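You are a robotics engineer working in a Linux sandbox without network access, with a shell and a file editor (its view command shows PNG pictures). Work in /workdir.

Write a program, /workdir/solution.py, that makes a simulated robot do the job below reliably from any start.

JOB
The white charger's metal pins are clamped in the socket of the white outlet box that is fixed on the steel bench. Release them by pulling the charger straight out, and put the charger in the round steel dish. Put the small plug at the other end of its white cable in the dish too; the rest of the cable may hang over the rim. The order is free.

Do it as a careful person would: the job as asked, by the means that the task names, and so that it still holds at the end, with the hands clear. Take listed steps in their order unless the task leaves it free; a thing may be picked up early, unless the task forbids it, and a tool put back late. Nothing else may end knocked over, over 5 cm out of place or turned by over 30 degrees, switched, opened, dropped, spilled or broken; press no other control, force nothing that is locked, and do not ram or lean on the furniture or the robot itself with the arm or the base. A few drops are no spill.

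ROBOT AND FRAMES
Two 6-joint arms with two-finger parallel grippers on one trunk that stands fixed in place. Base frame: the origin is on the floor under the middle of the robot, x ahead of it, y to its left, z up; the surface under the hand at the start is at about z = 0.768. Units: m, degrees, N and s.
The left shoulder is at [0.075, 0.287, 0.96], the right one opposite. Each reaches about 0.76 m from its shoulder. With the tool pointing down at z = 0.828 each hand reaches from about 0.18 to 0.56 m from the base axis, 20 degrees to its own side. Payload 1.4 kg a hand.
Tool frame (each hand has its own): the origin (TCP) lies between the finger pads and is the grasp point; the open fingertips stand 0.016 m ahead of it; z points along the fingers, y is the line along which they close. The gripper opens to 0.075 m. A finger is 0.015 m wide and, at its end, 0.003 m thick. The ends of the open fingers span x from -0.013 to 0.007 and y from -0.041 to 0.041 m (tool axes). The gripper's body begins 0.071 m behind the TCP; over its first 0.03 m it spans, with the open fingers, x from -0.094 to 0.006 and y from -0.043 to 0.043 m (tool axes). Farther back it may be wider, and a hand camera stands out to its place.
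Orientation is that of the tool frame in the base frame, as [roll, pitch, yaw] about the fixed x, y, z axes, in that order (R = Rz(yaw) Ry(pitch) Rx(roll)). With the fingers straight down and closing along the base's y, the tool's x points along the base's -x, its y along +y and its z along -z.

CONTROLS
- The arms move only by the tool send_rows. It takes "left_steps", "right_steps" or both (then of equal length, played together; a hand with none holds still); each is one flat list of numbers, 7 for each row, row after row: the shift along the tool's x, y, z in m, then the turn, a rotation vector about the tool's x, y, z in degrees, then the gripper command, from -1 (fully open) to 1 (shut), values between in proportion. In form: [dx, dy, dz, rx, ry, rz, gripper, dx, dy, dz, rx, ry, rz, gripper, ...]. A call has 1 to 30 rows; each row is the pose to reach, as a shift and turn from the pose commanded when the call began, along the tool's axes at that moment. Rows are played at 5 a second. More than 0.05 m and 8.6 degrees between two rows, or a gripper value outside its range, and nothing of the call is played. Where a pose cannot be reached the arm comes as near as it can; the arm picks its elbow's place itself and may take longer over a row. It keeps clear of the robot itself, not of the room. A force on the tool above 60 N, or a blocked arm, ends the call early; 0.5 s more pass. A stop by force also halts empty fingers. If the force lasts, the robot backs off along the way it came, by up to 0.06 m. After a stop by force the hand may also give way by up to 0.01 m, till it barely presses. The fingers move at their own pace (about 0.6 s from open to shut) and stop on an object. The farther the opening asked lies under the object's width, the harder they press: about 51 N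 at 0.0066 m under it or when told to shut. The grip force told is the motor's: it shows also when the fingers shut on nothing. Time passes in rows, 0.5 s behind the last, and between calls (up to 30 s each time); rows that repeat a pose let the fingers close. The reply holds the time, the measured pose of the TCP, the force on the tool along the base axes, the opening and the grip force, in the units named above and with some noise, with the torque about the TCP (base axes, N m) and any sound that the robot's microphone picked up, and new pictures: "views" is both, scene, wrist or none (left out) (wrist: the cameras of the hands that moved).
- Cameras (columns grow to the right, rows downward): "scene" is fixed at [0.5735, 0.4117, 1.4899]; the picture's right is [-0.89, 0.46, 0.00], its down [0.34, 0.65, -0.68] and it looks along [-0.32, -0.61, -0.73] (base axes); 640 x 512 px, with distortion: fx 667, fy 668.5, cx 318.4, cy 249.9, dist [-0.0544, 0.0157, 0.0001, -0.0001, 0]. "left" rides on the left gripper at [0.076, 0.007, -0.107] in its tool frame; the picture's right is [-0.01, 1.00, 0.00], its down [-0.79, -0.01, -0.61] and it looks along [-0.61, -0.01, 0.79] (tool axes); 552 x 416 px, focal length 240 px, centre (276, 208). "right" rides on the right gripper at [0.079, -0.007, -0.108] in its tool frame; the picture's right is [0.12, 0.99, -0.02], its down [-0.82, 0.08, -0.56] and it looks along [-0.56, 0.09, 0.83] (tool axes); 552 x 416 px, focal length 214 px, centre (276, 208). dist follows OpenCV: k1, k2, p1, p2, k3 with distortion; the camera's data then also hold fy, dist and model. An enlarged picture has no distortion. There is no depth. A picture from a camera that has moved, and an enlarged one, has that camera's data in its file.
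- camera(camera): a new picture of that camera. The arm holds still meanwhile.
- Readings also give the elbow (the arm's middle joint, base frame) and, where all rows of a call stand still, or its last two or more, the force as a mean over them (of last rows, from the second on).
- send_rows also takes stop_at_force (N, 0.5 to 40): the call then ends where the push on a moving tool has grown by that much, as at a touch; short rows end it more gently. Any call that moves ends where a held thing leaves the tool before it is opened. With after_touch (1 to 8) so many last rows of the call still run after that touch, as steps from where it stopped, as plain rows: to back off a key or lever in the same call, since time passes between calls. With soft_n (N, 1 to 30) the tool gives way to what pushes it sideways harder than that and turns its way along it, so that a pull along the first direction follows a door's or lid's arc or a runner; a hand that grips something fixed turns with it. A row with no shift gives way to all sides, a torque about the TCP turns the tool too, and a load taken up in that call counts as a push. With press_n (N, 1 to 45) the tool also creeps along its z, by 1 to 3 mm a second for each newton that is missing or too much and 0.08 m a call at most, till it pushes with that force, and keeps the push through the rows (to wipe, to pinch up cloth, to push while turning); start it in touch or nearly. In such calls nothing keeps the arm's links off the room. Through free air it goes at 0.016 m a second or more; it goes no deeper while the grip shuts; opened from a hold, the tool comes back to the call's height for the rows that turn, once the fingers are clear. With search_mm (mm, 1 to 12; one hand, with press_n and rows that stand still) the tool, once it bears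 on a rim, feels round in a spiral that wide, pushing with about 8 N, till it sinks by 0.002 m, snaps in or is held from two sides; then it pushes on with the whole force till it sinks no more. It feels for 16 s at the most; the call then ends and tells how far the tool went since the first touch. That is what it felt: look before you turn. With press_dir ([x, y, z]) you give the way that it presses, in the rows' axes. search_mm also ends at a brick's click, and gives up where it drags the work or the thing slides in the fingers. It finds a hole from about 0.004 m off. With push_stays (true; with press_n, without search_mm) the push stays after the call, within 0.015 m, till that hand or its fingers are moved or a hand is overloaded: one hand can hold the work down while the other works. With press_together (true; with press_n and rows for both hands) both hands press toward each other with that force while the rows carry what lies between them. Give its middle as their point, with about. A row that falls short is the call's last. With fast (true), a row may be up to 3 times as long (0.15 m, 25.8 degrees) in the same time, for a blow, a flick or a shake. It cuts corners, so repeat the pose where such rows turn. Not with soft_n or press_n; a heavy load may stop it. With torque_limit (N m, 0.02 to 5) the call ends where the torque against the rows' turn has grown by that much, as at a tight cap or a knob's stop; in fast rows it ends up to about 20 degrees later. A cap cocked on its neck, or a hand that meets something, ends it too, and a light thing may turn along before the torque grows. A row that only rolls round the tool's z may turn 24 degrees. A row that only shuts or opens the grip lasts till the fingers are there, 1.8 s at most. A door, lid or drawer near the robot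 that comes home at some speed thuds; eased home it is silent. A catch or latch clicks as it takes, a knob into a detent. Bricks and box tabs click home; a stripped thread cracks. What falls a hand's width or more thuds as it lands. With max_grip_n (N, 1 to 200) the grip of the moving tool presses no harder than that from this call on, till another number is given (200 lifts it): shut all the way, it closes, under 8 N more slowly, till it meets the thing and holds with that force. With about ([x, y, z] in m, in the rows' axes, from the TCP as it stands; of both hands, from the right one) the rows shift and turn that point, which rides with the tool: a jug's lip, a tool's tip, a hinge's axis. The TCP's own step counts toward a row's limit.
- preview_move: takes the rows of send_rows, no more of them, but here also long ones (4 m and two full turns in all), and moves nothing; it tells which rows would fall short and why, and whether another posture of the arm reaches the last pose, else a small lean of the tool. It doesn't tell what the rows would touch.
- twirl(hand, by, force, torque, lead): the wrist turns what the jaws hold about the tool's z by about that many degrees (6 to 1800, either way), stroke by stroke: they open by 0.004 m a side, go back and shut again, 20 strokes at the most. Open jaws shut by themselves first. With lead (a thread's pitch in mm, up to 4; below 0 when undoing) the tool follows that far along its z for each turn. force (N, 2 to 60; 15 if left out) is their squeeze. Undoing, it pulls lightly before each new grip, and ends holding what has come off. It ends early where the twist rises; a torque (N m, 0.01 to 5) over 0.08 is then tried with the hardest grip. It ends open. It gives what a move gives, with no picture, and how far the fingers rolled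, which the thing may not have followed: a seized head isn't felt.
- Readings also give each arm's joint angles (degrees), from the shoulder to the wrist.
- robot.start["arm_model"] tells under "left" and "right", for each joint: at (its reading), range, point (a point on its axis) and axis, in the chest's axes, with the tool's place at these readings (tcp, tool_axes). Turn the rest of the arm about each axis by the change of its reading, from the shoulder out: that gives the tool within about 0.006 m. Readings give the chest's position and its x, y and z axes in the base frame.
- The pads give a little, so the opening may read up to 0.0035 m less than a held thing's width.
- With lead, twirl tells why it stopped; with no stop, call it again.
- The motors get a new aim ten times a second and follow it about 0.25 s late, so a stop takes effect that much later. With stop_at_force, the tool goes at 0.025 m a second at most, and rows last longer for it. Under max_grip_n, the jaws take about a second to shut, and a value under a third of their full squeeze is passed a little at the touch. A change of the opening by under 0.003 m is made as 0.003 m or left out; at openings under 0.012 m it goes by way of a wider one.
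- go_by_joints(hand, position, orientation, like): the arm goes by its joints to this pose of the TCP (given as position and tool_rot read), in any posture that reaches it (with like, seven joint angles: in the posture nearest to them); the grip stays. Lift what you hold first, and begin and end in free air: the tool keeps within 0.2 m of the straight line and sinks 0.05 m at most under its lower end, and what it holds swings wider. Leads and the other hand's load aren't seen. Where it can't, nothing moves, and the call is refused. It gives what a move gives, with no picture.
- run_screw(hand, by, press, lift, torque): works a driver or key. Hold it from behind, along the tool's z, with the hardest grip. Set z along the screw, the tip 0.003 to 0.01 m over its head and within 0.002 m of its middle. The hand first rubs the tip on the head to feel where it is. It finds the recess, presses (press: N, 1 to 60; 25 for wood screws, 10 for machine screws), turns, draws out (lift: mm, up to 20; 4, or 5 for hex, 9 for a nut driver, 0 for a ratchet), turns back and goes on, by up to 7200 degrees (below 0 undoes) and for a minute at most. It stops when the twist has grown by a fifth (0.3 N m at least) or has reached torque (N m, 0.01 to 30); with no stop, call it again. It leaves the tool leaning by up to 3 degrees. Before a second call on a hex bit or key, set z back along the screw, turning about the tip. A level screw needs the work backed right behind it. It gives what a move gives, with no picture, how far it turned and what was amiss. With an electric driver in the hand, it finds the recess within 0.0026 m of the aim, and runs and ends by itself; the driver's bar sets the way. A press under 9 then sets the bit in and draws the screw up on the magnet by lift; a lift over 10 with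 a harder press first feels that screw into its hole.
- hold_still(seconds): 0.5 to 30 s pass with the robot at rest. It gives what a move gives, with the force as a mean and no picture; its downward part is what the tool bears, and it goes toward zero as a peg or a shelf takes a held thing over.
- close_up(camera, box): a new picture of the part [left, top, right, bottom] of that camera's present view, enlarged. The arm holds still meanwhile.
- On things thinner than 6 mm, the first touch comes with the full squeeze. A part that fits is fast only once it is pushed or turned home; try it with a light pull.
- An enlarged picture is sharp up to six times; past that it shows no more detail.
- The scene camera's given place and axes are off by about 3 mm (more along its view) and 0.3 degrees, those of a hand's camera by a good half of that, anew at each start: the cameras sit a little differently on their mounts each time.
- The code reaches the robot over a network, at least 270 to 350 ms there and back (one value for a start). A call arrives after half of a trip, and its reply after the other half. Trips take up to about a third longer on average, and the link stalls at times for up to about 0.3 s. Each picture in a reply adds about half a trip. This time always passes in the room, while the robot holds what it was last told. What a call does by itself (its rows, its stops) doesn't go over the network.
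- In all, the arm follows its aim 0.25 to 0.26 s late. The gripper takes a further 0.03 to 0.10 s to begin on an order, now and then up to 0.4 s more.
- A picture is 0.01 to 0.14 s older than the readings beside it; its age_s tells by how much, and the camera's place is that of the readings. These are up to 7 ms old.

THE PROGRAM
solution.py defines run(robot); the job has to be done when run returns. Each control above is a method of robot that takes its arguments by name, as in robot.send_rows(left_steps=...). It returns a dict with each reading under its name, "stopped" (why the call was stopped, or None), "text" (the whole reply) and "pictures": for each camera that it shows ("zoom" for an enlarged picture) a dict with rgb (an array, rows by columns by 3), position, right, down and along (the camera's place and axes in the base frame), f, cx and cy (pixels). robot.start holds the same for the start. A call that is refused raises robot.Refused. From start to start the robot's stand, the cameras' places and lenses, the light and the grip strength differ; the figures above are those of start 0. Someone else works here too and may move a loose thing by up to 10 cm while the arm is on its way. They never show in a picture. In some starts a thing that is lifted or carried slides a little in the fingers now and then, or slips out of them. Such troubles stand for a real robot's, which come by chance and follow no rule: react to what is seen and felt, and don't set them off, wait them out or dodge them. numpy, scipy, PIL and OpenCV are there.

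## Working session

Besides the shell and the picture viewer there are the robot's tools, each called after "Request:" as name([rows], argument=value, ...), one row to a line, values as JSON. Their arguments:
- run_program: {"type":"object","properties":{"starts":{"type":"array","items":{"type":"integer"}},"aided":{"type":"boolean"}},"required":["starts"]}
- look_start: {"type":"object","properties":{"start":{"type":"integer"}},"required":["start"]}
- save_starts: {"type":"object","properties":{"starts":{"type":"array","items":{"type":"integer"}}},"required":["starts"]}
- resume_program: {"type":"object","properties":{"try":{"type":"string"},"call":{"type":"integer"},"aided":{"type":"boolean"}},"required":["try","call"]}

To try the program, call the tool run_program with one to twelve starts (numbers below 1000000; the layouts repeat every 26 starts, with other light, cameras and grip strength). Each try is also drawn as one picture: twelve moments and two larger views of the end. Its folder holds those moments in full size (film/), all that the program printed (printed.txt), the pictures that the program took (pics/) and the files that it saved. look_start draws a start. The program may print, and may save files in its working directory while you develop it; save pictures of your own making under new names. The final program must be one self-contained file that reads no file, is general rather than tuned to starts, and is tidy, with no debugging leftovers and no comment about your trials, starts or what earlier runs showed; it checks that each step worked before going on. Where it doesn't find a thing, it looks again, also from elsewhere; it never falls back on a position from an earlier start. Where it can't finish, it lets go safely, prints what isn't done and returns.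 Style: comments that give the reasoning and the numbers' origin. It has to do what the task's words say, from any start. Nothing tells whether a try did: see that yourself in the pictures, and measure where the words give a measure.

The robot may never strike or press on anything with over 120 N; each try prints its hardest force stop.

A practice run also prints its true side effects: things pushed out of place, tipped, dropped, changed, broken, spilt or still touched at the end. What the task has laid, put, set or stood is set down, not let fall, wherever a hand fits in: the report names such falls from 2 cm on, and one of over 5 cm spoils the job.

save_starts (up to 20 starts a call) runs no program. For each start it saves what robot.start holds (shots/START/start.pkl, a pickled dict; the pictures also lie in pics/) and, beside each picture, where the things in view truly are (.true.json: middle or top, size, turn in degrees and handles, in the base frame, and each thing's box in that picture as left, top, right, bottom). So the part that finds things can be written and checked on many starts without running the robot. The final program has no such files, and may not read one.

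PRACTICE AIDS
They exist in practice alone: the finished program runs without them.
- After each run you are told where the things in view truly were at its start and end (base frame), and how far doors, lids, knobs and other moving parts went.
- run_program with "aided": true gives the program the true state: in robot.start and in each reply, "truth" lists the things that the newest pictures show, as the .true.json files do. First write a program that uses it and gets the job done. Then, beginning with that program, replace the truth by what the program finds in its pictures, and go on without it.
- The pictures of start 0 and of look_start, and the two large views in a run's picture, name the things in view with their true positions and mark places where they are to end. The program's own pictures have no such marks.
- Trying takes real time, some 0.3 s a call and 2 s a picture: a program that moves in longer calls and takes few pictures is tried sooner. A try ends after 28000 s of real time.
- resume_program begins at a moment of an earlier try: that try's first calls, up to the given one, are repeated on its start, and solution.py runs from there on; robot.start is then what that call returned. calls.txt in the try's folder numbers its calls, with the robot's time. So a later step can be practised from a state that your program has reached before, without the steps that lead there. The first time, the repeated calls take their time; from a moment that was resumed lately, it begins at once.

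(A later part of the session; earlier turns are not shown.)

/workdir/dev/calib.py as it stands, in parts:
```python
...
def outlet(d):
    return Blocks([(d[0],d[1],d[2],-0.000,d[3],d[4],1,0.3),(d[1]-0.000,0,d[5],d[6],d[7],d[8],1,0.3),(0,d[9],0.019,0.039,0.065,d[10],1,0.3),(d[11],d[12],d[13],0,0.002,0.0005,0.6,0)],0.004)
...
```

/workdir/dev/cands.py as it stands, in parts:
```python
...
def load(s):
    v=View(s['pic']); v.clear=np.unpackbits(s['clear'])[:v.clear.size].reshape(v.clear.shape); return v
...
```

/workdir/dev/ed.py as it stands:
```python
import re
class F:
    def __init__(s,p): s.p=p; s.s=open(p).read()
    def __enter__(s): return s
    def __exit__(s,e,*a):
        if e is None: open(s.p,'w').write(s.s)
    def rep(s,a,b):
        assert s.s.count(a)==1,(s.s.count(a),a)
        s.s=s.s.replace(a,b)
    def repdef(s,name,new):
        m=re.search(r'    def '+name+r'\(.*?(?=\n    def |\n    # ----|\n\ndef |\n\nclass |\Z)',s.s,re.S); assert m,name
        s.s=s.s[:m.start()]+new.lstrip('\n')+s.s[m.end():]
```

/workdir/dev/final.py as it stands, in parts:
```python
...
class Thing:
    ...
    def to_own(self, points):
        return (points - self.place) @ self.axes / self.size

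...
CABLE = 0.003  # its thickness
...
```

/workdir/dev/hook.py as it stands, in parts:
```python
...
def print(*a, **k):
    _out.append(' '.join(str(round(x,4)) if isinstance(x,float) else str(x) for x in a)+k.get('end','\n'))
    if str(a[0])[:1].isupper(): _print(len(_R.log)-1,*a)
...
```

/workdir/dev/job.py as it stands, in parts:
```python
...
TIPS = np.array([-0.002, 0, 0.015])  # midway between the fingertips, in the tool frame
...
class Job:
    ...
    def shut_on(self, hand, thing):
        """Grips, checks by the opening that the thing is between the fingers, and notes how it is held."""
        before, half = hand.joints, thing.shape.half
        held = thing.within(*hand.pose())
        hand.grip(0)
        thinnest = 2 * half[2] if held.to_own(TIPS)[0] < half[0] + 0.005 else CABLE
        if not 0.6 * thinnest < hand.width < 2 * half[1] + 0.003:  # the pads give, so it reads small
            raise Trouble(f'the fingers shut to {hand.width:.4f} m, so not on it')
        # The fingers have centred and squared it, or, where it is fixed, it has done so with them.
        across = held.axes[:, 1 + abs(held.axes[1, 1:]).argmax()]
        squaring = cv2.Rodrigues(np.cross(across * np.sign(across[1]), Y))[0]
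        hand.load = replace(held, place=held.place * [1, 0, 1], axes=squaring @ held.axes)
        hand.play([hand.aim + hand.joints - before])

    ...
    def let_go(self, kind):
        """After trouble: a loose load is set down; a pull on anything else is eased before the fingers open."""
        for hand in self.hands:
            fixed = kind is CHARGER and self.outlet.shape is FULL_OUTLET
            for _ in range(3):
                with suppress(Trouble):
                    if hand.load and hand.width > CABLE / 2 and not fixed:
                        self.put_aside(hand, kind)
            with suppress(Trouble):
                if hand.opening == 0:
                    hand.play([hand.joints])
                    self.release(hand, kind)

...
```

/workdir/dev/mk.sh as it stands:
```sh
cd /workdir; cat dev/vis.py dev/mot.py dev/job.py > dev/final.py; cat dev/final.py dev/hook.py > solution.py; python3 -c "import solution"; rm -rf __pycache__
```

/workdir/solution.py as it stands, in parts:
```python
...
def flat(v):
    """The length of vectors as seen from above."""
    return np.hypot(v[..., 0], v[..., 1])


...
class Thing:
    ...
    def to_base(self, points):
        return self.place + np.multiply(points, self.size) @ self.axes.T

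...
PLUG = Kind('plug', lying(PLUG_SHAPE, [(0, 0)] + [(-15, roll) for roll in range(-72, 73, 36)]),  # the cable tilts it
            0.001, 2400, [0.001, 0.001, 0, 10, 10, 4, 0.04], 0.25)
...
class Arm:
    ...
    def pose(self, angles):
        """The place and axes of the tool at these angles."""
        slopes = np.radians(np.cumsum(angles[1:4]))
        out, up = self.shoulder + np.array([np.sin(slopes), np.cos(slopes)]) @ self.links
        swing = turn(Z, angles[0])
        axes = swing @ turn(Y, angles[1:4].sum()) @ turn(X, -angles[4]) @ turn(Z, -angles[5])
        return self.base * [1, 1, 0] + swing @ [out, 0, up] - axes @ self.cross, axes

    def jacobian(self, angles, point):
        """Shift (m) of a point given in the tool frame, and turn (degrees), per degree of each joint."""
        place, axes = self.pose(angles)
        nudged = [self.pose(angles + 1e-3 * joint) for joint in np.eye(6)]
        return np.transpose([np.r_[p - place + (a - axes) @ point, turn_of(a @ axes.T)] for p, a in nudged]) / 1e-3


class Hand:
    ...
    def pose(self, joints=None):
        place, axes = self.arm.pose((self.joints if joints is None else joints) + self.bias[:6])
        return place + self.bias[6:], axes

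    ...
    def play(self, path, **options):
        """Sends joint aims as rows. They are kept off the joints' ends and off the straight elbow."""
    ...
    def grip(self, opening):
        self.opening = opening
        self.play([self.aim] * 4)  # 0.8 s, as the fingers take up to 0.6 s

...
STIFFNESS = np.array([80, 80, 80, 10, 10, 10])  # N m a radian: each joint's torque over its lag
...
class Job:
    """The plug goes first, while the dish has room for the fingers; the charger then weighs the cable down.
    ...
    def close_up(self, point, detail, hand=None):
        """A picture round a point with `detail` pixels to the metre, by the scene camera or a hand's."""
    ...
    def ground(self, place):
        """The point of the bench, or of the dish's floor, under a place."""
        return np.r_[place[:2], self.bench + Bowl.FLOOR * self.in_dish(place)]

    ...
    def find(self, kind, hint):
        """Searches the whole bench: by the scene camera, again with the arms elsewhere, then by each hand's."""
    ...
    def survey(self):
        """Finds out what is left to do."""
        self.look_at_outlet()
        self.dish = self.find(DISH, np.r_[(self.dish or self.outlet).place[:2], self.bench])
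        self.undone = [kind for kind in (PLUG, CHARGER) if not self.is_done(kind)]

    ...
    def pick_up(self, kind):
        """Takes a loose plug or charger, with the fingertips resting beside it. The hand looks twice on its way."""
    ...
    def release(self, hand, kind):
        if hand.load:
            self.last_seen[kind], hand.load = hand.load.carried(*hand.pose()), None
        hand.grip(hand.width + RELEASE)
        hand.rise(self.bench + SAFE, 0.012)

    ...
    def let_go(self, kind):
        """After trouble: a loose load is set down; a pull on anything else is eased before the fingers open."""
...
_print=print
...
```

Request:
run_program(starts=[104,105,106,107,108,110,114,117], aided=true)

```text
start 104: the program ran to its end; ended at 316 s after 144 calls; force stops 0; side effects: none; picture: runs/028_start104/film.png
truly, at the start (base frame, m): white charger middle [0.353, 0.009, 0.82], turned 133.0 degrees; steel parts dish middle [0.476, -0.157, 0.788], turned 133.0 degrees; charging plug middle [0.511, 0.012, 0.771], turned -126.0 degrees; white charging lead middle [0.462, 0.132, 0.774]; small dust brush middle [0.638, -0.027, 0.772], turned -44.0 degrees
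truly, at the end (base frame, m): white charger middle [0.458, -0.164, 0.796], turned 168.0 degrees; steel parts dish middle [0.479, -0.16, 0.788], turned 133.0 degrees; charging plug middle [0.504, -0.172, 0.789], turned -163.0 degrees; spray button middle [0.567, -0.508, 0.892], slid to -0.0 (shut 0.0, open 0.005); screen cleaner bottle middle [0.567, -0.508, 0.823], turned 117.0 degrees
truly, parts that move: spray button slides from 0 (shut) to 5 (open) mm: -0 at the start, -0 to -0 on the way, -0 at the end
27 Held 0.0106 at -0.003 r 0.164
31 FAULT drop plug at r 0.067 width 0.0
31 With the plug: held thing left.
80 Held 0.0042 at 0.027 r 0.097
cpu 92
144 END charger r 21 dz 8 tilt 84; ng plug r 28 dz 1 tilt 81;

start 105: the program ran to its end; ended at 657 s after 241 calls; force stops 0; side effects: none; picture: runs/028_start105/film.png
truly, at the start (base frame, m): white charger middle [0.369, 0.01, 0.811], turned 136.0 degrees; steel parts dish middle [0.5, -0.149, 0.781], turned 136.0 degrees; charging plug middle [0.565, -0.017, 0.762], turned -74.0 degrees; white charging lead middle [0.492, 0.079, 0.765]; small dust brush middle [0.639, -0.054, 0.763], turned -48.0 degrees
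truly, at the end (base frame, m): white charger middle [0.513, -0.158, 0.787], turned -170.0 degrees; steel parts dish middle [0.498, -0.151, 0.781], turned 138.0 degrees; charging plug middle [0.477, -0.17, 0.78], turned -155.0 degrees; spray button middle [0.561, -0.593, 0.883], slid to -0.0 (shut 0.0, open 0.005); screen cleaner bottle middle [0.561, -0.593, 0.814], turned 169.0 degrees
truly, parts that move: spray button slides from 0 (shut) to 5 (open) mm: -0 at the start, -0 to -0 on the way, -0 at the end
26 Held 0.0105 at -0.003 r 0.144
30 FAULT drop plug at r 0.067 width 0.0
30 With the plug: held thing left.
171 Held 0.0099 at -0.004 r 0.073
cpu 361
241 END charger r 17 dz 6 tilt 89; ng plug r 28 dz -1 tilt 76;

start 106: the program ran to its end; ended at 240 s after 116 calls; force stops 0; side effects: none; picture: runs/028_start106/film.png
truly, at the start (base frame, m): white charger middle [0.33, -0.009, 0.811], turned 136.0 degrees; steel parts dish middle [0.462, -0.167, 0.778], turned 136.0 degrees; charging plug middle [0.502, -0.005, 0.762], turned -88.0 degrees; white charging lead middle [0.438, 0.063, 0.765]; spray button middle [0.531, -0.536, 0.882], slid to -0.0 (shut 0.0, open 0.005); screen cleaner bottle middle [0.531, -0.536, 0.814], turned 155.0 degrees; magnifying glass middle [0.706, -0.351, 0.768], turned -162.0 degrees
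truly, at the end (base frame, m): white charger middle [0.476, -0.175, 0.786], turned -170.0 degrees; steel parts dish middle [0.463, -0.167, 0.778], turned 136.0 degrees; charging plug middle [0.449, -0.203, 0.778], turned -160.0 degrees; spray button middle [0.531, -0.536, 0.882], slid to -0.0 (shut 0.0, open 0.005); screen cleaner bottle middle [0.531, -0.536, 0.814], turned 155.0 degrees
truly, parts that move: spray button slides from 0 (shut) to 5 (open) mm: -0 at the start, -0 to -0 on the way, -0 at the end
24 Held 0.0106 at -0.001 r 0.179
28 FAULT drop plug at r 0.081 width 0.0
28 With the plug: held thing left.
53 Held 0.0019 at 0.026 r 0.092
cpu 56
116 END charger r 15 dz 8 tilt 87; ng plug r 39 dz 0 tilt 81;

start 107: the program ran to its end; ended at 694 s after 252 calls; force stops 0; side effects: none; picture: runs/028_start107/film.png
truly, at the start (base frame, m): white charger middle [0.391, -0.016, 0.812], turned 133.0 degrees; steel parts dish middle [0.514, -0.181, 0.781], turned 133.0 degrees; charging plug middle [0.494, -0.028, 0.764], turned -180.0 degrees; white charging lead middle [0.511, 0.076, 0.767]
truly, at the end (base frame, m): white charger middle [0.514, -0.193, 0.791], turned -159.0 degrees; steel parts dish middle [0.514, -0.181, 0.781], turned 133.0 degrees; charging plug middle [0.491, -0.207, 0.779], turned -178.0 degrees
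29 Held 0.0105 at 0.002 r 0.155
33 FAULT drop plug at r 0.087 width 0.0
33 With the plug: held thing left.
151 Held 0.0108 at 0.001 r 0.088
250 The plug cannot be made out in the dish, but it was let go there and shows nowhere else.
cpu 392
252 END charger r 12 dz 10 tilt 86; ng plug r 35 dz -2 tilt 90;

start 108: the program ran to its end; ended at 1582 s after 550 calls; force stops 0; side effects: usb plug was dropped, not set down; charging plug was let fall 5 cm into its place; picture: runs/028_start108/film.png
truly, at the start (base frame, m): white charger middle [0.325, -0.009, 0.814], turned 140.0 degrees; steel parts dish middle [0.466, -0.16, 0.782], turned 140.0 degrees; charging plug middle [0.535, 0.001, 0.766], turned -116.0 degrees; white charging lead middle [0.447, 0.082, 0.768]; small dust brush middle [0.642, -0.045, 0.766], turned -51.0 degrees
truly, at the end (base frame, m): white charger middle [0.465, -0.168, 0.789], turned -170.0 degrees; steel parts dish middle [0.466, -0.16, 0.782], turned 140.0 degrees; charging plug middle [0.496, -0.103, 0.766], turned -150.0 degrees; spray button middle [0.6, -0.518, 0.886], slid to -0.0 (shut 0.0, open 0.005); screen cleaner bottle middle [0.6, -0.518, 0.817], turned 166.0 degrees
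truly, parts that move: spray button slides from 0 (shut) to 5 (open) mm: -0 at the start, -0 to -0 on the way, -0 at the end
26 Held 0.0105 at -0.002 r 0.170
30 FAULT drop plug at r 0.085 width 0.0
30 With the plug: held thing left.
58 With the plug: the fingers shut to 0.0015 m, so not on it.
90 With the plug: the fingers shut to 0.0018 m, so not on it.
160 With the plug: the fingers shut to 0.0018 m, so not on it.
286 With the plug: the fingers shut to 0.0018 m, so not on it.
417 With the plug: the plug is nowhere to be seen.
544 With the plug: the plug is nowhere to be seen.
549 Not done: the plug was not seen to lie in the dish.
cpu 1064
550 END charger r 8 dz 7 tilt 89; ng plug r 64 dz -16 tilt 90;

start 110: the program ran to its end; ended at 292 s after 141 calls; force stops 0; side effects: none; picture: runs/028_start110/film.png
truly, at the start (base frame, m): white charger middle [0.451, 0.439, 0.828], turned 128.0 degrees; steel parts dish middle [0.559, 0.263, 0.798], turned 128.0 degrees; charging plug middle [0.623, 0.434, 0.779], turned -179.0 degrees; spray button middle [0.563, -0.169, 0.9], slid to -0.0 (shut 0.0, open 0.005); screen cleaner bottle middle [0.563, -0.169, 0.831], turned 139.0 degrees; white charging lead middle [0.597, 0.53, 0.782]
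truly, at the end (base frame, m): white charger middle [0.571, 0.249, 0.805], turned -178.0 degrees; steel parts dish middle [0.555, 0.257, 0.798], turned 126.0 degrees; charging plug middle [0.527, 0.239, 0.797], turned 165.0 degrees; white charging lead middle [0.586, 0.397, 0.792]; screen cleaner bottle middle [0.563, -0.169, 0.831], turned 139.0 degrees
truly, parts that move: spray button slides from 0 (shut) to 5 (open) mm: -0 at the start, -0 to -0 on the way, -0 at the end
43 Held 0.011 at -0.000 r 0.187
47 FAULT drop plug at r 0.085 width 0.0
47 With the plug: held thing left.
80 Held 0.0106 at 0.021 r 0.092
cpu 92
141 END charger r 18 dz 7 tilt 87; ng plug r 33 dz -1 tilt 76;

start 114: the program ran to its end; ended at 277 s after 137 calls; force stops 0; side effects: none; picture: runs/028_start114/film.png
truly, at the start (base frame, m): white charger middle [0.476, 0.419, 0.822], turned 97.0 degrees; steel parts dish middle [0.476, 0.212, 0.793], turned 97.0 degrees; charging plug middle [0.541, 0.292, 0.774], turned -113.0 degrees; spray button middle [0.238, -0.173, 0.894], slid to -0.0 (shut 0.0, open 0.005); screen cleaner bottle middle [0.238, -0.173, 0.825], turned 48.0 degrees; magnifying glass middle [0.591, -0.109, 0.78], turned -153.0 degrees; microfibre cloth middle [0.65, -0.482, 0.773], its own corners [[0.833, -0.631, 0.774], [0.799, -0.309, 0.775], [0.477, -0.338, 0.773], [0.512, -0.659, 0.776]], 100% lying open; blue phone back cover middle [0.716, -0.175, 0.774], turned 136.0 degrees; broken orange pick middle [0.653, -0.001, 0.771], turned 63.0 degrees; new phone battery middle [0.736, -0.052, 0.772], turned 105.0 degrees
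truly, at the end (base frame, m): white charger middle [0.45, 0.206, 0.8], turned 149.0 degrees; steel parts dish middle [0.468, 0.205, 0.793], turned 95.0 degrees; charging plug middle [0.507, 0.189, 0.791], turned -152.0 degrees; spray button middle [0.238, -0.173, 0.894], slid to -0.0 (shut 0.0, open 0.005); screen cleaner bottle middle [0.238, -0.173, 0.825], turned 48.0 degrees; white charging lead middle [0.554, 0.337, 0.786]
truly, parts that move: spray button slides from 0 (shut) to 5 (open) mm: -0 at the start, -0 to -0 on the way, -0 at the end
41 Held 0.0105 at -0.003 r 0.108
45 FAULT drop plug at r 0.073 width 0.0
45 With the plug: held thing left.
72 Held 0.0105 at -0.002 r 0.093
cpu 81
137 END charger r 18 dz 7 tilt 85; ng plug r 42 dz -2 tilt 75;

start 117: the program ran to its end; ended at 480 s after 234 calls; force stops 0; side effects: none; picture: runs/028_start117/film.png
truly, at the start (base frame, m): white charger middle [0.549, 0.3, 0.828], turned 92.0 degrees; steel parts dish middle [0.531, 0.094, 0.797], turned 92.0 degrees; charging plug middle [0.647, 0.162, 0.779], turned 175.0 degrees; spray button middle [0.272, -0.233, 0.899], slid to -0.0 (shut 0.0, open 0.005); screen cleaner bottle middle [0.272, -0.233, 0.831], turned 85.0 degrees; magnifying glass middle [0.596, -0.188, 0.785], turned -127.0 degrees
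truly, at the end (base frame, m): white charger middle [0.54, 0.089, 0.803], turned 148.0 degrees; steel parts dish middle [0.531, 0.094, 0.797], turned 92.0 degrees; charging plug middle [0.498, 0.091, 0.801], turned 149.0 degrees; spray button middle [0.272, -0.233, 0.899], slid to -0.0 (shut 0.0, open 0.005); screen cleaner bottle middle [0.272, -0.233, 0.831], turned 85.0 degrees
truly, parts that move: spray button slides from 0 (shut) to 5 (open) mm: -0 at the start, -0 to -0 on the way, -0 at the end
47 With the plug: the fingers shut to 0.0000 m, so not on it.
76 With the plug: the fingers shut to 0.0000 m, so not on it.
106 Held 0.0111 at -0.000 r 0.157
110 FAULT drop plug at r 0.082 width 0.0
110 With the plug: held thing left.
182 With the plug: the fingers shut to 0.0018 m, so not on it.
211 Held 0.0105 at -0.004 r 0.109
cpu 130
234 END charger r 10 dz 6 tilt 90; ng plug r 33 dz 4 tilt 57;
```

```bash
cd /workdir && PYTHONPATH=dev python3 -B - <<'E'
from ed import F
with F('dev/job.py') as f:
    f.rep('''        thinnest = 2 * half[2] if held.to_own(TIPS)[0] < half[0] + 0.005 else CABLE
        if not 0.6 * thinnest < hand.width < 2 * half[1] + 0.003:  # the pads give, so it reads small
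''','''        least = 2 * half[2] * 0.7 if held.to_own(TIPS)[0] < half[0] + 0.005 else CABLE / 3
        if not least < hand.width < 2 * half[1] + 0.003:  # the pads give, so it reads small
''')
    f.rep("hand.width > CABLE / 2 and","hand.width > CABLE / 3 and")
E
cut -c1-170 runs/028_start117/trace.txt | sed -n 1,62p
OMP_NUM_THREADS=1 python3 -B - <<'E'
import pickle,numpy as np
L=pickle.load(open('runs/028_start117/log.pkl','rb'))
for i in list(range(30,50))+list(range(56,80))+list(range(88,109)):
    n,k,r=L[i]
    T={t['name']:t for t in r.get('truth',[])}
    s=' '.join(f"{nm[-4:]} {np.round(T[nm]['centre'],3).tolist()} y{T[nm]['yaw']} t{T[nm]['tilt']}" for nm in ('charging plug',) if nm in T) if n!='send_rows' else ''
    print(i,*([r.get('left_position'),r.get('left_tool_rot'),r.get('left_grip_width'),r.get('left_contact_force')] if n=='send_rows' else [s]))
E
```

```text
1 park 35 -35
3-20 search outlet box 0.6 scene 0.62 err [-0.7  2.4 -5.9] yaw -0 tilt 90
1 outlet 0.5 full
22-25 search dish 0.6 scene 0.54 err [-3.6  2.5 -6.6] yaw 0 tilt 0
26-26 search plug 0.6 scene 0.57 err [-0.7  6.3 -6.6] yaw 0 tilt 90
27 choose left plug 20.3
27 choose right plug 465.4
28 sight left 0.42 [ 1.   2.2 -0.5  5.8  1.   4.5] [5.1 1.8 2.1] miss [ 33.8 -12.   15.5] [ 0.  -7.7 -5.7] box err [-1.   3.  -6.8] yaw -1 tilt 90
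29 choose left plug 14.5
30-30 search plug 0.02 left 0.53 err [ 6.5 11.2 -6.6] yaw -0 tilt 90
31 choose left plug 18.0
33-33 search plug 0.02 left 0.4 err [ 6.6 13.1 -6.6] yaw 1 tilt 90
40 touch_down 7 12.0 hd/roll/lean [105.  -13.6 -15.6]
With the plug: the fingers shut to 0.0000 m, so not on it.
51 park 34 -35
51 outlet 0.5 full
54-54 search dish 0.6 scene 0.55 err [-3.6  2.6 -6.7] yaw 0 tilt 0
55-55 search plug 0.6 scene 0.6 err [-0.6  6.9 -6.6] yaw 0 tilt 90
56 choose left plug 12.8
56 choose right plug 446.8
56 choose left plug 12.8
57-57 search plug 0.02 left 0.5 err [ 7.1  5.9 -6.6] yaw -0 tilt 90
58 choose left plug 17.4
60-60 search plug 0.02 left None true [0.641, 0.162, 0.779] 173.0 tilt 90
61-61 search plug 0.12 scene 0.34 err [-0.5  6.  -6.6] yaw 1 tilt 90
68 touch_down 8 2.2 hd/roll/lean [103.1 -13.3 -15.6]
With the plug: the fingers shut to 0.0000 m, so not on it.
80 park 34 -35
80 outlet 0.5 full
83-83 search dish 0.6 scene 0.53 err [-3.6  2.6 -6.7] yaw 0 tilt 0
84-84 search plug 0.6 scene 0.56 err [-1.5  6.1 -6.6] yaw -0 tilt 90
85 choose left plug 16.2
85 choose right plug 608.1
85 choose left plug 16.2
86-86 search plug 0.02 left 0.44 err [-3.9  8.4 -6.6] yaw -0 tilt 90
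87 choose left plug 13.0
90-90 search plug 0.02 left 0.43 err [ 7.6  9.7 -6.6] yaw -0 tilt 90
97 touch_down 8 3.1 hd/roll/lean [102.1 -12.8 -15.4]
105 shut left 0.0111 hd/roll/lean [102.4 -13.5 -16.7]
Held 0.0111 at -0.000 r 0.157
107 choose left plug 0.8
107 carry calls 2 height 0.07
FAULT drop plug at r 0.082 width 0.0
With the plug: held thing left.
114 park 34 -35
114 outlet 0.5 full
117-117 search dish 0.6 scene 0.54 err [-3.5  2.7 -6.7] yaw 0 tilt 0
118 choose left charger 2.2
118 choose right charger 4228.4
121 sight left 0.52 [ 0.9  2.8 -1.4  6.5  0.8  4.5] [6.5 2.5 1.7] miss [-0.5  0.8  1.3] [ 0.4 -0.8  0.1] box err [-1.   3.  -6.8] yaw -1 tilt 90
124 sight left 0.44 [ 0.9  2.4 -1.   6.3  0.5  4.3] [5.3 3.8 3.3] miss [ 1.1 -0.9 -3. ] [0.7 0.4 0.6] box err [-1.   3.  -6.8] yaw -1 tilt 90
132 shut left 0.0375 hd/roll/lean [1.6 1.  7.9]
   heard 141 pop
134 pull tugs 7
143 choose left charger 0.1
143 carry calls 2 height 0.092
145-145 search dish 0.02 left 0.62 err [ 0.9  2.  -6.7] yaw 0 tilt 0
148 touch_down 8 2.3 hd/roll/lean [50.  -0.6 10.2]
158 park 34 -35
158 outlet 0.5 empty
161-161 search dish 0.6 scene 0.46 err [-2.6  4.3 -6.6] yaw 0 tilt 0
162-162 search charger 0.06 scene 0.52 err [-3.1  3.8 -9.3] yaw 2 tilt 87
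30 plug [0.647, 0.162, 0.779] y175.0 t90
31 [0.6575, 0.1501, 0.9259] [-154.2, -16.8, -88.0] 0.0333 [-0.2, -0.4, 1.8]
32 [0.661, 0.1496, 0.8659] [-158.7, -16.2, -86.5] 0.0333 [-5.0, 0.9, 0.2]
33 plug [0.647, 0.162, 0.779] y175.0 t90
34 [0.6625, 0.1503, 0.8415] [-158.6, -16.2, -86.4] 0.0333 [-3.5, 0.2, 1.1]
35 [0.6632, 0.1522, 0.8281] [-159.5, -16.0, -86.2] 0.0333 [2.0, -1.4, -0.3]
36 [0.6628, 0.1523, 0.8286] [-159.6, -15.9, -86.2] 0.0333 [-1.7, -0.6, 0.5]
37 [0.6627, 0.1523, 0.8273] [-159.7, -16.0, -85.9] 0.0333 [5.9, -1.8, -0.6]
38 [0.6619, 0.1525, 0.8266] [-159.5, -16.1, -86.0] 0.0333 [6.2, -0.4, -0.4]
39 [0.6623, 0.1524, 0.8311] [-159.5, -16.0, -86.0] 0.0333 [-0.7, -0.6, -1.5]
40 [0.663, 0.1526, 0.8311] [-159.3, -16.1, -86.1] 0.0333 [0.3, -0.7, -1.3]
41 [0.6656, 0.1522, 0.8325] [-158.6, -16.2, -86.3] 0.0333 [9.0, -1.3, -0.5]
42 [0.6656, 0.152, 0.829] [-158.5, -16.2, -86.3] 0.0333 [3.2, -0.9, 0.3]
43 [0.6669, 0.1519, 0.8273] [-158.0, -16.3, -86.4] 0.0333 [6.1, -0.5, 0.9]
44 [0.6678, 0.152, 0.8261] [-157.9, -16.3, -86.4] 0.0333 [-4.3, 0.7, 1.7]
45 [0.6693, 0.1519, 0.8253] [-157.4, -16.4, -86.5] 0.0333 [-0.2, 0.4, 1.5]
46 [0.6693, 0.1519, 0.8253] [-157.4, -16.4, -86.5] 0.0333 [-1.1, 0.6, 1.8]
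47 [0.6681, 0.1521, 0.8211] [-157.5, -16.4, -86.5] 0.0 [1.3, -1.3, 1.4]
48 [0.6667, 0.1521, 0.8176] [-157.8, -16.4, -86.4] 0.0 [-4.3, -0.2, -0.8]
49 [0.6671, 0.1512, 0.8188] [-157.6, -16.4, -86.5] 0.0129 [-1.8, -0.3, -0.7]
56 [0.606, 0.164, 0.9396] [-159.2, 19.3, -145.4] 0.075 [-8.1, 1.0, -1.5]
57 plug [0.641, 0.162, 0.779] y173.0 t90
58 [0.6536, 0.1442, 0.9258] [-154.2, -16.5, -90.0] 0.0333 [-1.2, -0.6, 1.8]
59 [0.6577, 0.1429, 0.8641] [-158.3, -16.1, -88.6] 0.0333 [-2.2, 0.8, 1.1]
60 plug [0.641, 0.162, 0.779] y173.0 t90
61 plug [0.641, 0.162, 0.779] y173.0 t90
62 [0.6589, 0.143, 0.8394] [-158.6, -16.0, -88.6] 0.0333 [-8.3, 0.9, 0.8]
63 [0.6593, 0.144, 0.8358] [-158.5, -16.0, -88.4] 0.0333 [0.7, -0.4, 0.8]
64 [0.655, 0.1449, 0.827] [-159.8, -15.8, -88.0] 0.0333 [-2.2, 0.1, 0.6]
65 [0.655, 0.146, 0.8274] [-159.8, -15.8, -87.9] 0.0333 [-6.1, -0.8, -0.3]
66 [0.6564, 0.1459, 0.8288] [-159.5, -15.9, -87.9] 0.0333 [-5.8, 0.3, -0.8]
67 [0.6572, 0.1454, 0.8296] [-159.3, -15.8, -88.0] 0.0333 [-4.0, -0.2, -1.2]
68 [0.6597, 0.1456, 0.83] [-158.6, -16.0, -88.1] 0.0333 [11.7, -1.9, -0.5]
69 [0.6583, 0.1462, 0.8235] [-158.7, -15.9, -88.0] 0.0333 [10.1, -1.1, -1.2]
70 [0.6583, 0.146, 0.8198] [-158.5, -16.0, -88.1] 0.0333 [-5.6, -0.1, 1.0]
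71 [0.6585, 0.1461, 0.818] [-158.4, -16.0, -88.1] 0.0333 [2.8, -0.7, 0.0]
72 [0.6603, 0.1463, 0.8183] [-157.9, -16.1, -88.2] 0.0333 [1.8, 0.6, 1.3]
73 [0.6611, 0.146, 0.8161] [-157.7, -16.1, -88.3] 0.0333 [-0.3, -0.6, 1.5]
74 [0.6614, 0.1461, 0.8148] [-157.7, -16.3, -88.3] 0.0333 [-12.1, 0.9, 4.0]
75 [0.6614, 0.146, 0.815] [-157.7, -16.3, -88.3] 0.0333 [-7.5, 1.8, 3.4]
76 [0.6626, 0.1451, 0.8172] [-157.2, -16.9, -88.7] 0.0 [-6.5, 0.4, 1.7]
77 [0.6627, 0.144, 0.8185] [-157.1, -16.9, -88.9] 0.0 [7.6, -1.6, 0.7]
78 [0.6628, 0.1443, 0.8187] [-157.1, -17.0, -88.9] 0.0129 [6.4, -1.0, 0.7]
79 [0.6571, 0.1453, 0.9274] [-154.1, -17.6, -89.8] 0.0129 [-1.1, 0.3, -2.6]
88 [0.6608, 0.1512, 0.9072] [-154.0, -16.3, -90.7] 0.0333 [7.8, -0.6, -0.8]
89 [0.665, 0.1484, 0.8645] [-158.3, -16.0, -89.4] 0.0333 [0.2, -0.7, 0.9]
90 plug [0.658, 0.164, 0.779] y-168.0 t90
91 [0.6753, 0.1486, 0.8401] [-158.5, -16.0, -89.3] 0.0333 [-6.3, 0.1, 0.1]
92 [0.6753, 0.1513, 0.8285] [-159.5, -15.5, -88.9] 0.0333 [-4.6, -0.6, 1.2]
93 [0.6763, 0.1515, 0.828] [-159.2, -15.5, -89.1] 0.0333 [-1.3, -0.7, 0.4]
94 [0.6753, 0.1519, 0.8317] [-159.4, -15.5, -89.0] 0.0333 [-1.4, 0.3, 1.2]
95 [0.6718, 0.1522, 0.8204] [-160.3, -15.5, -88.8] 0.0333 [6.9, -0.8, -1.5]
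96 [0.6765, 0.1517, 0.8368] [-158.7, -15.8, -89.0] 0.0333 [0.3, -0.1, -1.1]
97 [0.6756, 0.1519, 0.832] [-159.0, -15.7, -88.9] 0.0333 [-8.5, 0.6, 0.0]
98 [0.6785, 0.1514, 0.836] [-158.1, -15.8, -89.2] 0.0333 [4.6, -1.3, -0.4]
99 [0.677, 0.1519, 0.8241] [-158.8, -15.8, -89.0] 0.0333 [2.4, -1.0, -0.5]
100 [0.6771, 0.152, 0.8171] [-158.8, -15.8, -88.9] 0.0333 [9.5, -1.4, 0.1]
101 [0.6764, 0.152, 0.8166] [-158.8, -15.9, -88.9] 0.0333 [7.1, -0.9, 0.7]
102 [0.6773, 0.1524, 0.8168] [-158.3, -16.0, -89.0] 0.0333 [10.5, -1.5, 1.9]
103 [0.6776, 0.1524, 0.8158] [-158.3, -16.0, -89.1] 0.0333 [-9.0, 0.5, 2.0]
104 [0.6779, 0.1523, 0.8161] [-158.2, -16.0, -89.1] 0.0333 [-6.5, 1.2, 2.3]
105 [0.6802, 0.1525, 0.8146] [-157.5, -16.4, -89.3] 0.0111 [4.7, -0.1, 1.7]
106 [0.6798, 0.1528, 0.8147] [-157.2, -17.0, -89.5] 0.0111 [7.1, -1.0, 1.7]
107 [0.6772, 0.154, 0.8653] [-152.3, -17.5, -90.7] 0.0111 [5.6, -2.2, -1.8]
108 [0.6089, 0.1217, 0.8612] [-161.5, -10.3, -102.6] 0.0111 [-0.1, 0.2, -2.4]
```

```bash
cd /workdir && sh dev/mk.sh && cat > dev/test13.py <<'E'
def _lead(hand,force):
    levers = np.degrees(force @ hand.arm.jacobian(hand.joints + hand.bias[:6], TIPS)[:3])
    return np.degrees(levers / STIFFNESS)
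_shut=Job.shut_on; _mode=[0]; _res=[]
def _s(s,hand,thing):
    p0,a0=hand.pose()
    if _mode[0]:
        hand.play([hand.aim+_lead(hand,-Z)*_mode[0]*abs(a0[2,1])*k for k in (0.5,1,1)])
    p1,a1=hand.pose()
    try: _shut(s,hand,thing)
    finally:
        p2,a2=hand.pose()
        _res.append(f"m{_mode[0]} w{hand.width*1000:.1f} roll {np.degrees(np.arcsin(a0[2,1])):.0f}/{np.degrees(np.arcsin(a2[2,1])):.0f} dz {1000*(p1-p0)[2]:.0f}/{1000*(p2-p0)[2]:.0f} r {flat(thing.place-hand.arm.base):.3f}")
Job.shut_on=_s
def _run(robot):
    j=Job(robot); j.survey(); hint=(j.outlet.to_base(0.2 * X) + j.dish.place) / 2; _res.clear()
    for m in (25,0,25,0,25,0):
        _mode[0]=m; j.attempts[PLUG]=1
        try:
            t=j.last_seen[PLUG]=j.find(PLUG,j.ground(hint)); hint=t.place
            h=j.pick_up(PLUG); h.play([h.joints]*2); j.release(h,PLUG)
        except Trouble as e:
            if 'shut' not in str(e): _res.append(str(e))
            j.let_go(PLUG)
    _print(' | '.join(_res))
E
cat dev/test13.py >> solution.py
```

```text
(no output)
```

Request:
run_program(starts=[117,2093,143,169,195], aided=true)

```text
start 117: the program ran to its end; ended at 366 s after 177 calls; force stops 0; side effects: none; picture: runs/029_start117/film.png
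truly, at the start (base frame, m): white charger middle [0.549, 0.3, 0.828], turned 92.0 degrees; steel parts dish middle [0.531, 0.094, 0.797], turned 92.0 degrees; charging plug middle [0.647, 0.162, 0.779], turned 175.0 degrees; spray button middle [0.272, -0.233, 0.899], slid to -0.0 (shut 0.0, open 0.005); screen cleaner bottle middle [0.272, -0.233, 0.831], turned 85.0 degrees; magnifying glass middle [0.596, -0.188, 0.785], turned -127.0 degrees
truly, at the end (base frame, m): white charger middle [0.549, 0.3, 0.828], turned 92.0 degrees; steel parts dish middle [0.531, 0.094, 0.797], turned 92.0 degrees; charging plug middle [0.659, 0.165, 0.779], turned -169.0 degrees; white charging lead middle [0.695, 0.302, 0.781]; small dust brush middle [0.755, 0.082, 0.78], turned -120.0 degrees; spray button middle [0.272, -0.233, 0.899], slid to -0.0 (shut 0.0, open 0.005); black pry stick middle [0.803, 0.07, 0.778], turned 74.0 degrees; screen cleaner bottle middle [0.272, -0.233, 0.831], turned 85.0 degrees; blue opening pick middle [0.741, -0.071, 0.776], turned 91.0 degrees; white sim card middle [0.792, -0.108, 0.776], turned 165.0 degrees; new phone battery middle [0.774, -0.156, 0.777], turned 63.0 degrees; broken orange pick middle [0.738, -0.183, 0.776], turned 2.0 degrees; yellow sim card middle [0.849, -0.15, 0.776], turned 128.0 degrees; magnifying glass middle [0.596, -0.188, 0.785], turned -127.0 degrees; green phone middle [0.966, -0.056, 0.783], turned -1.0 degrees
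truly, parts that move: spray button slides from 0 (shut) to 5 (open) mm: -0 at the start, -0 to -0 on the way, -0 at the end
m25 w11.1 roll -12/-10 dz -2/-5 r 0.608 | m0 w11.1 roll -12/-13 dz 0/-2 r 0.608 | m25 w11.1 roll 12/10 dz -2/-5 r 0.612 | m0 w10.8 roll -9/-9 dz 0/-1 r 0.613 | m25 w11.1 roll 13/10 dz -3/-5 r 0.615 | m0 w10.8 roll 12/12 dz 0/-2 r 0.609
cpu 94
177 END charger r 207 dz 31 tilt 90; ng plug r 146 dz -18 tilt 90;

start 2093: the program ran to its end; ended at 348 s after 166 calls; force stops 0; side effects: none; picture: runs/029_start2093/film.png
truly, at the start (base frame, m): white charger middle [0.549, 0.3, 0.828], turned 92.0 degrees; steel parts dish middle [0.531, 0.094, 0.797], turned 92.0 degrees; charging plug middle [0.647, 0.162, 0.779], turned 175.0 degrees; spray button middle [0.272, -0.233, 0.899], slid to -0.0 (shut 0.0, open 0.005); screen cleaner bottle middle [0.272, -0.233, 0.831], turned 85.0 degrees; magnifying glass middle [0.596, -0.188, 0.785], turned -127.0 degrees; blue phone back cover middle [0.744, -0.316, 0.779], turned 117.0 degrees; broken orange pick middle [0.738, -0.183, 0.776], turned 2.0 degrees; microfibre cloth middle [0.645, -0.612, 0.778], its own corners [[0.815, -0.776, 0.779], [0.808, -0.453, 0.78], [0.485, -0.454, 0.779], [0.492, -0.777, 0.781]], 100% lying open; new phone battery middle [0.774, -0.156, 0.777], turned 63.0 degrees; blue opening pick middle [0.741, -0.071, 0.776], turned 91.0 degrees
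truly, at the end (base frame, m): white charger middle [0.549, 0.3, 0.828], turned 92.0 degrees; steel parts dish middle [0.531, 0.094, 0.797], turned 92.0 degrees; charging plug middle [0.655, 0.166, 0.779], turned -167.0 degrees; small dust brush middle [0.755, 0.082, 0.78], turned -120.0 degrees; white charging lead middle [0.693, 0.303, 0.781]; black pry stick middle [0.803, 0.07, 0.778], turned 74.0 degrees; spray button middle [0.272, -0.233, 0.899], slid to -0.0 (shut 0.0, open 0.005); screen cleaner bottle middle [0.272, -0.233, 0.831], turned 85.0 degrees; blue opening pick middle [0.741, -0.071, 0.776], turned 91.0 degrees; white sim card middle [0.792, -0.108, 0.776], turned 165.0 degrees; new phone battery middle [0.774, -0.156, 0.777], turned 63.0 degrees; broken orange pick middle [0.738, -0.183, 0.776], turned 2.0 degrees; yellow sim card middle [0.849, -0.15, 0.776], turned 128.0 degrees; magnifying glass middle [0.596, -0.188, 0.785], turned -127.0 degrees; green phone middle [0.966, -0.056, 0.783], turned -1.0 degrees
truly, parts that move: spray button slides from 0 (shut) to 5 (open) mm: -0 at the start, -0 to -0 on the way, -0 at the end
m25 w11.0 roll -12/-10 dz -2/-4 r 0.610 | m0 w11.0 roll -13/-13 dz 0/-3 r 0.608 | m25 w11.0 roll 13/9 dz -3/-5 r 0.616 | m0 w10.8 roll 12/11 dz 0/-2 r 0.614 | m25 w11.0 roll 12/8 dz -3/-5 r 0.614 | m0 w10.8 roll -9/-10 dz 0/1 r 0.610
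cpu 68
166 END charger r 207 dz 31 tilt 90; ng plug r 143 dz -18 tilt 90;

start 143: the program ran to its end; ended at 574 s after 228 calls; force stops 0; side effects: none; picture: runs/029_start143/film.png
truly, at the start (base frame, m): white charger middle [0.549, 0.3, 0.828], turned 92.0 degrees; steel parts dish middle [0.531, 0.094, 0.797], turned 92.0 degrees; charging plug middle [0.647, 0.162, 0.779], turned 175.0 degrees; screen cleaner bottle middle [0.272, -0.233, 0.831], turned 85.0 degrees; magnifying glass middle [0.596, -0.188, 0.785], turned -127.0 degrees; blue phone back cover middle [0.744, -0.316, 0.779], turned 117.0 degrees; broken orange pick middle [0.738, -0.183, 0.776], turned 2.0 degrees; microfibre cloth middle [0.645, -0.612, 0.778], its own corners [[0.815, -0.776, 0.779], [0.808, -0.453, 0.78], [0.485, -0.454, 0.779], [0.492, -0.777, 0.781]], 100% lying open; new phone battery middle [0.774, -0.156, 0.777], turned 63.0 degrees; blue opening pick middle [0.741, -0.071, 0.776], turned 91.0 degrees
truly, at the end (base frame, m): white charger middle [0.549, 0.3, 0.828], turned 92.0 degrees; steel parts dish middle [0.531, 0.094, 0.797], turned 92.0 degrees; charging plug middle [0.664, 0.166, 0.779], turned -171.0 degrees; small dust brush middle [0.755, 0.082, 0.78], turned -120.0 degrees; white charging lead middle [0.696, 0.302, 0.781]; black pry stick middle [0.803, 0.07, 0.778], turned 74.0 degrees; spray button middle [0.272, -0.233, 0.899], slid to -0.0 (shut 0.0, open 0.005); screen cleaner bottle middle [0.272, -0.233, 0.831], turned 85.0 degrees; blue opening pick middle [0.741, -0.071, 0.776], turned 91.0 degrees; white sim card middle [0.792, -0.108, 0.776], turned 165.0 degrees; new phone battery middle [0.774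, -0.156, 0.777], turned 63.0 degrees; broken orange pick middle [0.738, -0.183, 0.776], turned 2.0 degrees; yellow sim card middle [0.849, -0.15, 0.776], turned 128.0 degrees; green phone middle [0.966, -0.056, 0.783], turned -1.0 degrees; magnifying glass middle [0.596, -0.188, 0.785], turned -127.0 degrees
truly, parts that move: spray button slides from 0 (shut) to 5 (open) mm: -0 at the start, -0 to -0 on the way, -0 at the end
m25 w10.4 roll -10/-8 dz -2/-3 r 0.602 | m0 w10.5 roll -9/-9 dz 0/-1 r 0.602 | m25 w10.5 roll -13/-10 dz -2/-5 r 0.609 | m0 w10.4 roll -9/-8 dz 0/-1 r 0.605 | m25 w10.5 roll -12/-10 dz -3/-5 r 0.607 | m0 w10.4 roll -15/-15 dz 0/-2 r 0.604
cpu 295
228 END charger r 207 dz 31 tilt 90; ng plug r 151 dz -18 tilt 90;

start 169: the program ran to its end; ended at 303 s after 153 calls; force stops 0; side effects: none; picture: runs/029_start169/film.png
truly, at the start (base frame, m): white charger middle [0.549, 0.3, 0.828], turned 92.0 degrees; steel parts dish middle [0.531, 0.095, 0.797], turned 92.0 degrees; charging plug middle [0.647, 0.162, 0.779], turned 175.0 degrees; spray button middle [0.272, -0.233, 0.899], slid to -0.0 (shut 0.0, open 0.005); screen cleaner bottle middle [0.272, -0.233, 0.831], turned 85.0 degrees; magnifying glass middle [0.596, -0.188, 0.785], turned -127.0 degrees
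truly, at the end (base frame, m): white charger middle [0.549, 0.3, 0.828], turned 92.0 degrees; steel parts dish middle [0.531, 0.095, 0.797], turned 92.0 degrees; charging plug middle [0.65, 0.163, 0.779], turned -170.0 degrees; small dust brush middle [0.755, 0.082, 0.78], turned -120.0 degrees; white charging lead middle [0.694, 0.302, 0.781]; black pry stick middle [0.803, 0.07, 0.778], turned 74.0 degrees; spray button middle [0.272, -0.233, 0.899], slid to -0.0 (shut 0.0, open 0.005); screen cleaner bottle middle [0.272, -0.233, 0.831], turned 85.0 degrees; blue opening pick middle [0.741, -0.071, 0.776], turned 91.0 degrees; white sim card middle [0.792, -0.108, 0.776], turned 165.0 degrees; new phone battery middle [0.774, -0.156, 0.777], turned 63.0 degrees; broken orange pick middle [0.738, -0.183, 0.776], turned 2.0 degrees; magnifying glass middle [0.596, -0.188, 0.785], turned -127.0 degrees; yellow sim card middle [0.849, -0.15, 0.776], turned 128.0 degrees; green phone middle [0.966, -0.056, 0.783], turned -1.0 degrees
truly, parts that move: spray button slides from 0 (shut) to 5 (open) mm: -0 at the start, -0 to -0 on the way, -0 at the end
m25 w10.9 roll -9/-8 dz -2/-2 r 0.608 | m0 w10.9 roll -9/-8 dz 0/-1 r 0.607 | m25 w11.2 roll -12/-10 dz -3/-5 r 0.611 | m0 w10.9 roll -9/-10 dz 0/-1 r 0.604 | m25 w11.2 roll -12/-9 dz -2/-5 r 0.611 | m0 w10.9 roll -9/-10 dz 0/-1 r 0.602
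cpu 71
153 END charger r 206 dz 31 tilt 90; ng plug r 137 dz -18 tilt 90;

start 195: the program ran to its end; ended at 335 s after 170 calls; force stops 0; side effects: none; picture: runs/029_start195/film.png
truly, at the start (base frame, m): white charger middle [0.549, 0.3, 0.828], turned 92.0 degrees; steel parts dish middle [0.531, 0.094, 0.797], turned 92.0 degrees; charging plug middle [0.647, 0.162, 0.779], turned 175.0 degrees; spray button middle [0.272, -0.233, 0.899], slid to -0.0 (shut 0.0, open 0.005); screen cleaner bottle middle [0.272, -0.233, 0.831], turned 85.0 degrees; magnifying glass middle [0.596, -0.188, 0.785], turned -127.0 degrees; blue phone back cover middle [0.744, -0.316, 0.779], turned 117.0 degrees; broken orange pick middle [0.738, -0.183, 0.776], turned 2.0 degrees; microfibre cloth middle [0.645, -0.612, 0.778], its own corners [[0.815, -0.776, 0.779], [0.808, -0.453, 0.78], [0.485, -0.454, 0.779], [0.492, -0.777, 0.781]], 100% lying open; new phone battery middle [0.774, -0.156, 0.777], turned 63.0 degrees; blue opening pick middle [0.741, -0.071, 0.776], turned 91.0 degrees; white charging lead middle [0.696, 0.303, 0.781]
truly, at the end (base frame, m): white charger middle [0.549, 0.3, 0.828], turned 92.0 degrees; steel parts dish middle [0.531, 0.094, 0.797], turned 92.0 degrees; charging plug middle [0.66, 0.162, 0.779], turned -166.0 degrees; small dust brush middle [0.755, 0.082, 0.78], turned -120.0 degrees; white charging lead middle [0.694, 0.301, 0.781]; spray button middle [0.272, -0.233, 0.899], slid to -0.0 (shut 0.0, open 0.005); screen cleaner bottle middle [0.272, -0.233, 0.831], turned 85.0 degrees; blue opening pick middle [0.741, -0.071, 0.776], turned 91.0 degrees; white sim card middle [0.792, -0.108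, 0.776], turned 165.0 degrees; new phone battery middle [0.774, -0.156, 0.777], turned 63.0 degrees; broken orange pick middle [0.738, -0.183, 0.776], turned 2.0 degrees; yellow sim card middle [0.849, -0.15, 0.776], turned 128.0 degrees; magnifying glass middle [0.596, -0.188, 0.785], turned -127.0 degrees; green phone middle [0.966, -0.056, 0.783], turned -1.0 degrees
truly, parts that move: spray button slides from 0 (shut) to 5 (open) mm: -0 at the start, -0 to -0 on the way, -0 at the end
m25 w0.0 roll -14/-11 dz -3/-6 r 0.609 | m0 w10.8 roll -13/-13 dz 0/-3 r 0.614 | m25 w11.1 roll 12/10 dz -3/-4 r 0.619 | m0 w10.8 roll -10/-10 dz 0/-1 r 0.617 | m25 w11.1 roll 12/9 dz -2/-5 r 0.622 | m0 w10.8 roll -9/-10 dz 0/-0 r 0.616
cpu 70
170 END charger r 207 dz 31 tilt 90; ng plug r 146 dz -18 tilt 90;
```

```bash
cd /workdir && cut -c1-170 runs/029_start195/trace.txt | sed -n 1,22p; sh dev/mk.sh && cat > dev/test13b.py <<'E'
def _lead(hand,force):
    levers = np.degrees(force @ hand.arm.jacobian(hand.joints + hand.bias[:6], TIPS)[:3])
    return np.degrees(levers / STIFFNESS)
def _s(s,hand,thing):
    p0,a0=hand.pose()
    def shot():
        s.close_up(thing.place,5000); s.close_up(thing.place,5000,hand); _print(len(_R.log)-1,hand.width,_R.T['charging plug']['centre'],_R.T['charging plug']['yaw'])
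    hand.play([hand.aim+_lead(hand,-Z)*25*abs(a0[2,1])*k for k in (0.5,1,1)])
    shot(); hand.grip(0.018); shot(); hand.grip(0); shot()
Job.shut_on=_s
def _run(robot):
    j=Job(robot); j.survey(); hint=(j.outlet.to_base(0.2 * X) + j.dish.place) / 2
    j.attempts[PLUG]=1
    t=j.last_seen[PLUG]=j.find(PLUG,j.ground(hint)); h=j.pick_up(PLUG)
E
cat dev/test13b.py >> solution.py
```

```text
1 park 35 -35
4-7 search outlet box 0.6 scene 0.5 err [0.5 0.8 1.1] yaw -0 tilt 90
1 outlet 0.47 full
9-12 search dish 0.6 scene 0.52 err [0.9 2.1 3.6] yaw 0 tilt 0
13-13 search plug 0.6 scene 0.53 err [2.  6.1 3.5] yaw 0 tilt 90
14 choose left plug 19.9
14 choose right plug 493.9
15 sight left 0.46 [ 1.1  2.6 -3.3  8.   0.1  4.4] [8.  2.2 4.5] miss [32.3 -8.9  5.4] [ 1.  -7.8 -5.5] box err [2.2 0.9 3.3] yaw -0 tilt 90
16 choose left plug 15.2
17-17 search plug 0.02 left 0.58 err [5.2 7.6 3.5] yaw -0 tilt 90
18 choose left plug 17.3
20-20 search plug 0.02 left 0.52 err [8.  9.9 3.5] yaw 0 tilt 90
27 touch_down 10 7.9 hd/roll/lean [105.  -14.  -16.1]
42 park 35 -35
44-44 search plug 0.6 scene 0.51 err [2.3 6.1 3.5] yaw 0 tilt 90
45 choose left plug 17.3
45 choose right plug 521.9
45 choose left plug 17.3
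46-46 search plug 0.02 left 0.6 err [5.8 7.4 3.5] yaw 0 tilt 90
47 choose left plug 17.7
49-49 search plug 0.02 left 0.5 err [ 8.9 10.   3.5] yaw -0 tilt 90
55 touch_down 10 3.7 hd/roll/lean [106.7 -13.2 -15.9]
```

Request:
run_program(starts=[195], aided=true)

```text
start 195: the program ran to its end; ended at 77 s after 46 calls; force stops 0; side effects: usb plug is still touched; picture: runs/030_start195/film.png
truly, at the start (base frame, m): white charger middle [0.549, 0.3, 0.828], turned 92.0 degrees; steel parts dish middle [0.531, 0.094, 0.797], turned 92.0 degrees; charging plug middle [0.647, 0.162, 0.779], turned 175.0 degrees; spray button middle [0.272, -0.233, 0.899], slid to -0.0 (shut 0.0, open 0.005); screen cleaner bottle middle [0.272, -0.233, 0.831], turned 85.0 degrees; magnifying glass middle [0.596, -0.188, 0.785], turned -127.0 degrees; blue phone back cover middle [0.744, -0.316, 0.779], turned 117.0 degrees; broken orange pick middle [0.738, -0.183, 0.776], turned 2.0 degrees; microfibre cloth middle [0.645, -0.612, 0.778], its own corners [[0.815, -0.776, 0.779], [0.808, -0.453, 0.78], [0.485, -0.454, 0.779], [0.492, -0.777, 0.781]], 100% lying open; new phone battery middle [0.774, -0.156, 0.777], turned 63.0 degrees; blue opening pick middle [0.741, -0.071, 0.776], turned 91.0 degrees; white charging lead middle [0.696, 0.303, 0.781]
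truly, at the end (base frame, m): white charger middle [0.549, 0.3, 0.828], turned 92.0 degrees; steel parts dish middle [0.531, 0.094, 0.797], turned 92.0 degrees; charging plug middle [0.652, 0.163, 0.779], turned 175.0 degrees; small dust brush middle [0.755, 0.082, 0.78], turned -120.0 degrees; white charging lead middle [0.697, 0.303, 0.781]; spray button middle [0.272, -0.233, 0.899], slid to -0.0 (shut 0.0, open 0.005); blue opening pick middle [0.741, -0.071, 0.776], turned 91.0 degrees; screen cleaner bottle middle [0.272, -0.233, 0.831], turned 85.0 degrees; white sim card middle [0.792, -0.108, 0.776], turned 165.0 degrees; new phone battery middle [0.774, -0.156, 0.777], turned 63.0 degrees; broken orange pick middle [0.738, -0.183, 0.776], turned 2.0 degrees; yellow sim card middle [0.849, -0.15, 0.776], turned 128.0 degrees; magnifying glass middle [0.596, -0.188, 0.785], turned -127.0 degrees; green phone middle [0.966, -0.056, 0.783], turned -1.0 degrees
truly, parts that move: spray button slides from 0 (shut) to 5 (open) mm: -0 at the start, -0 to -0 on the way, -0 at the end
39 0.0329 [0.647, 0.162, 0.779] 175.0
42 0.0178 [0.648, 0.162, 0.779] 175.0
45 0.0 [0.652, 0.163, 0.779] 175.0
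cpu 26
46 END charger r 207 dz 31 tilt 90; ng plug r 139 dz -18 tilt 90;
```

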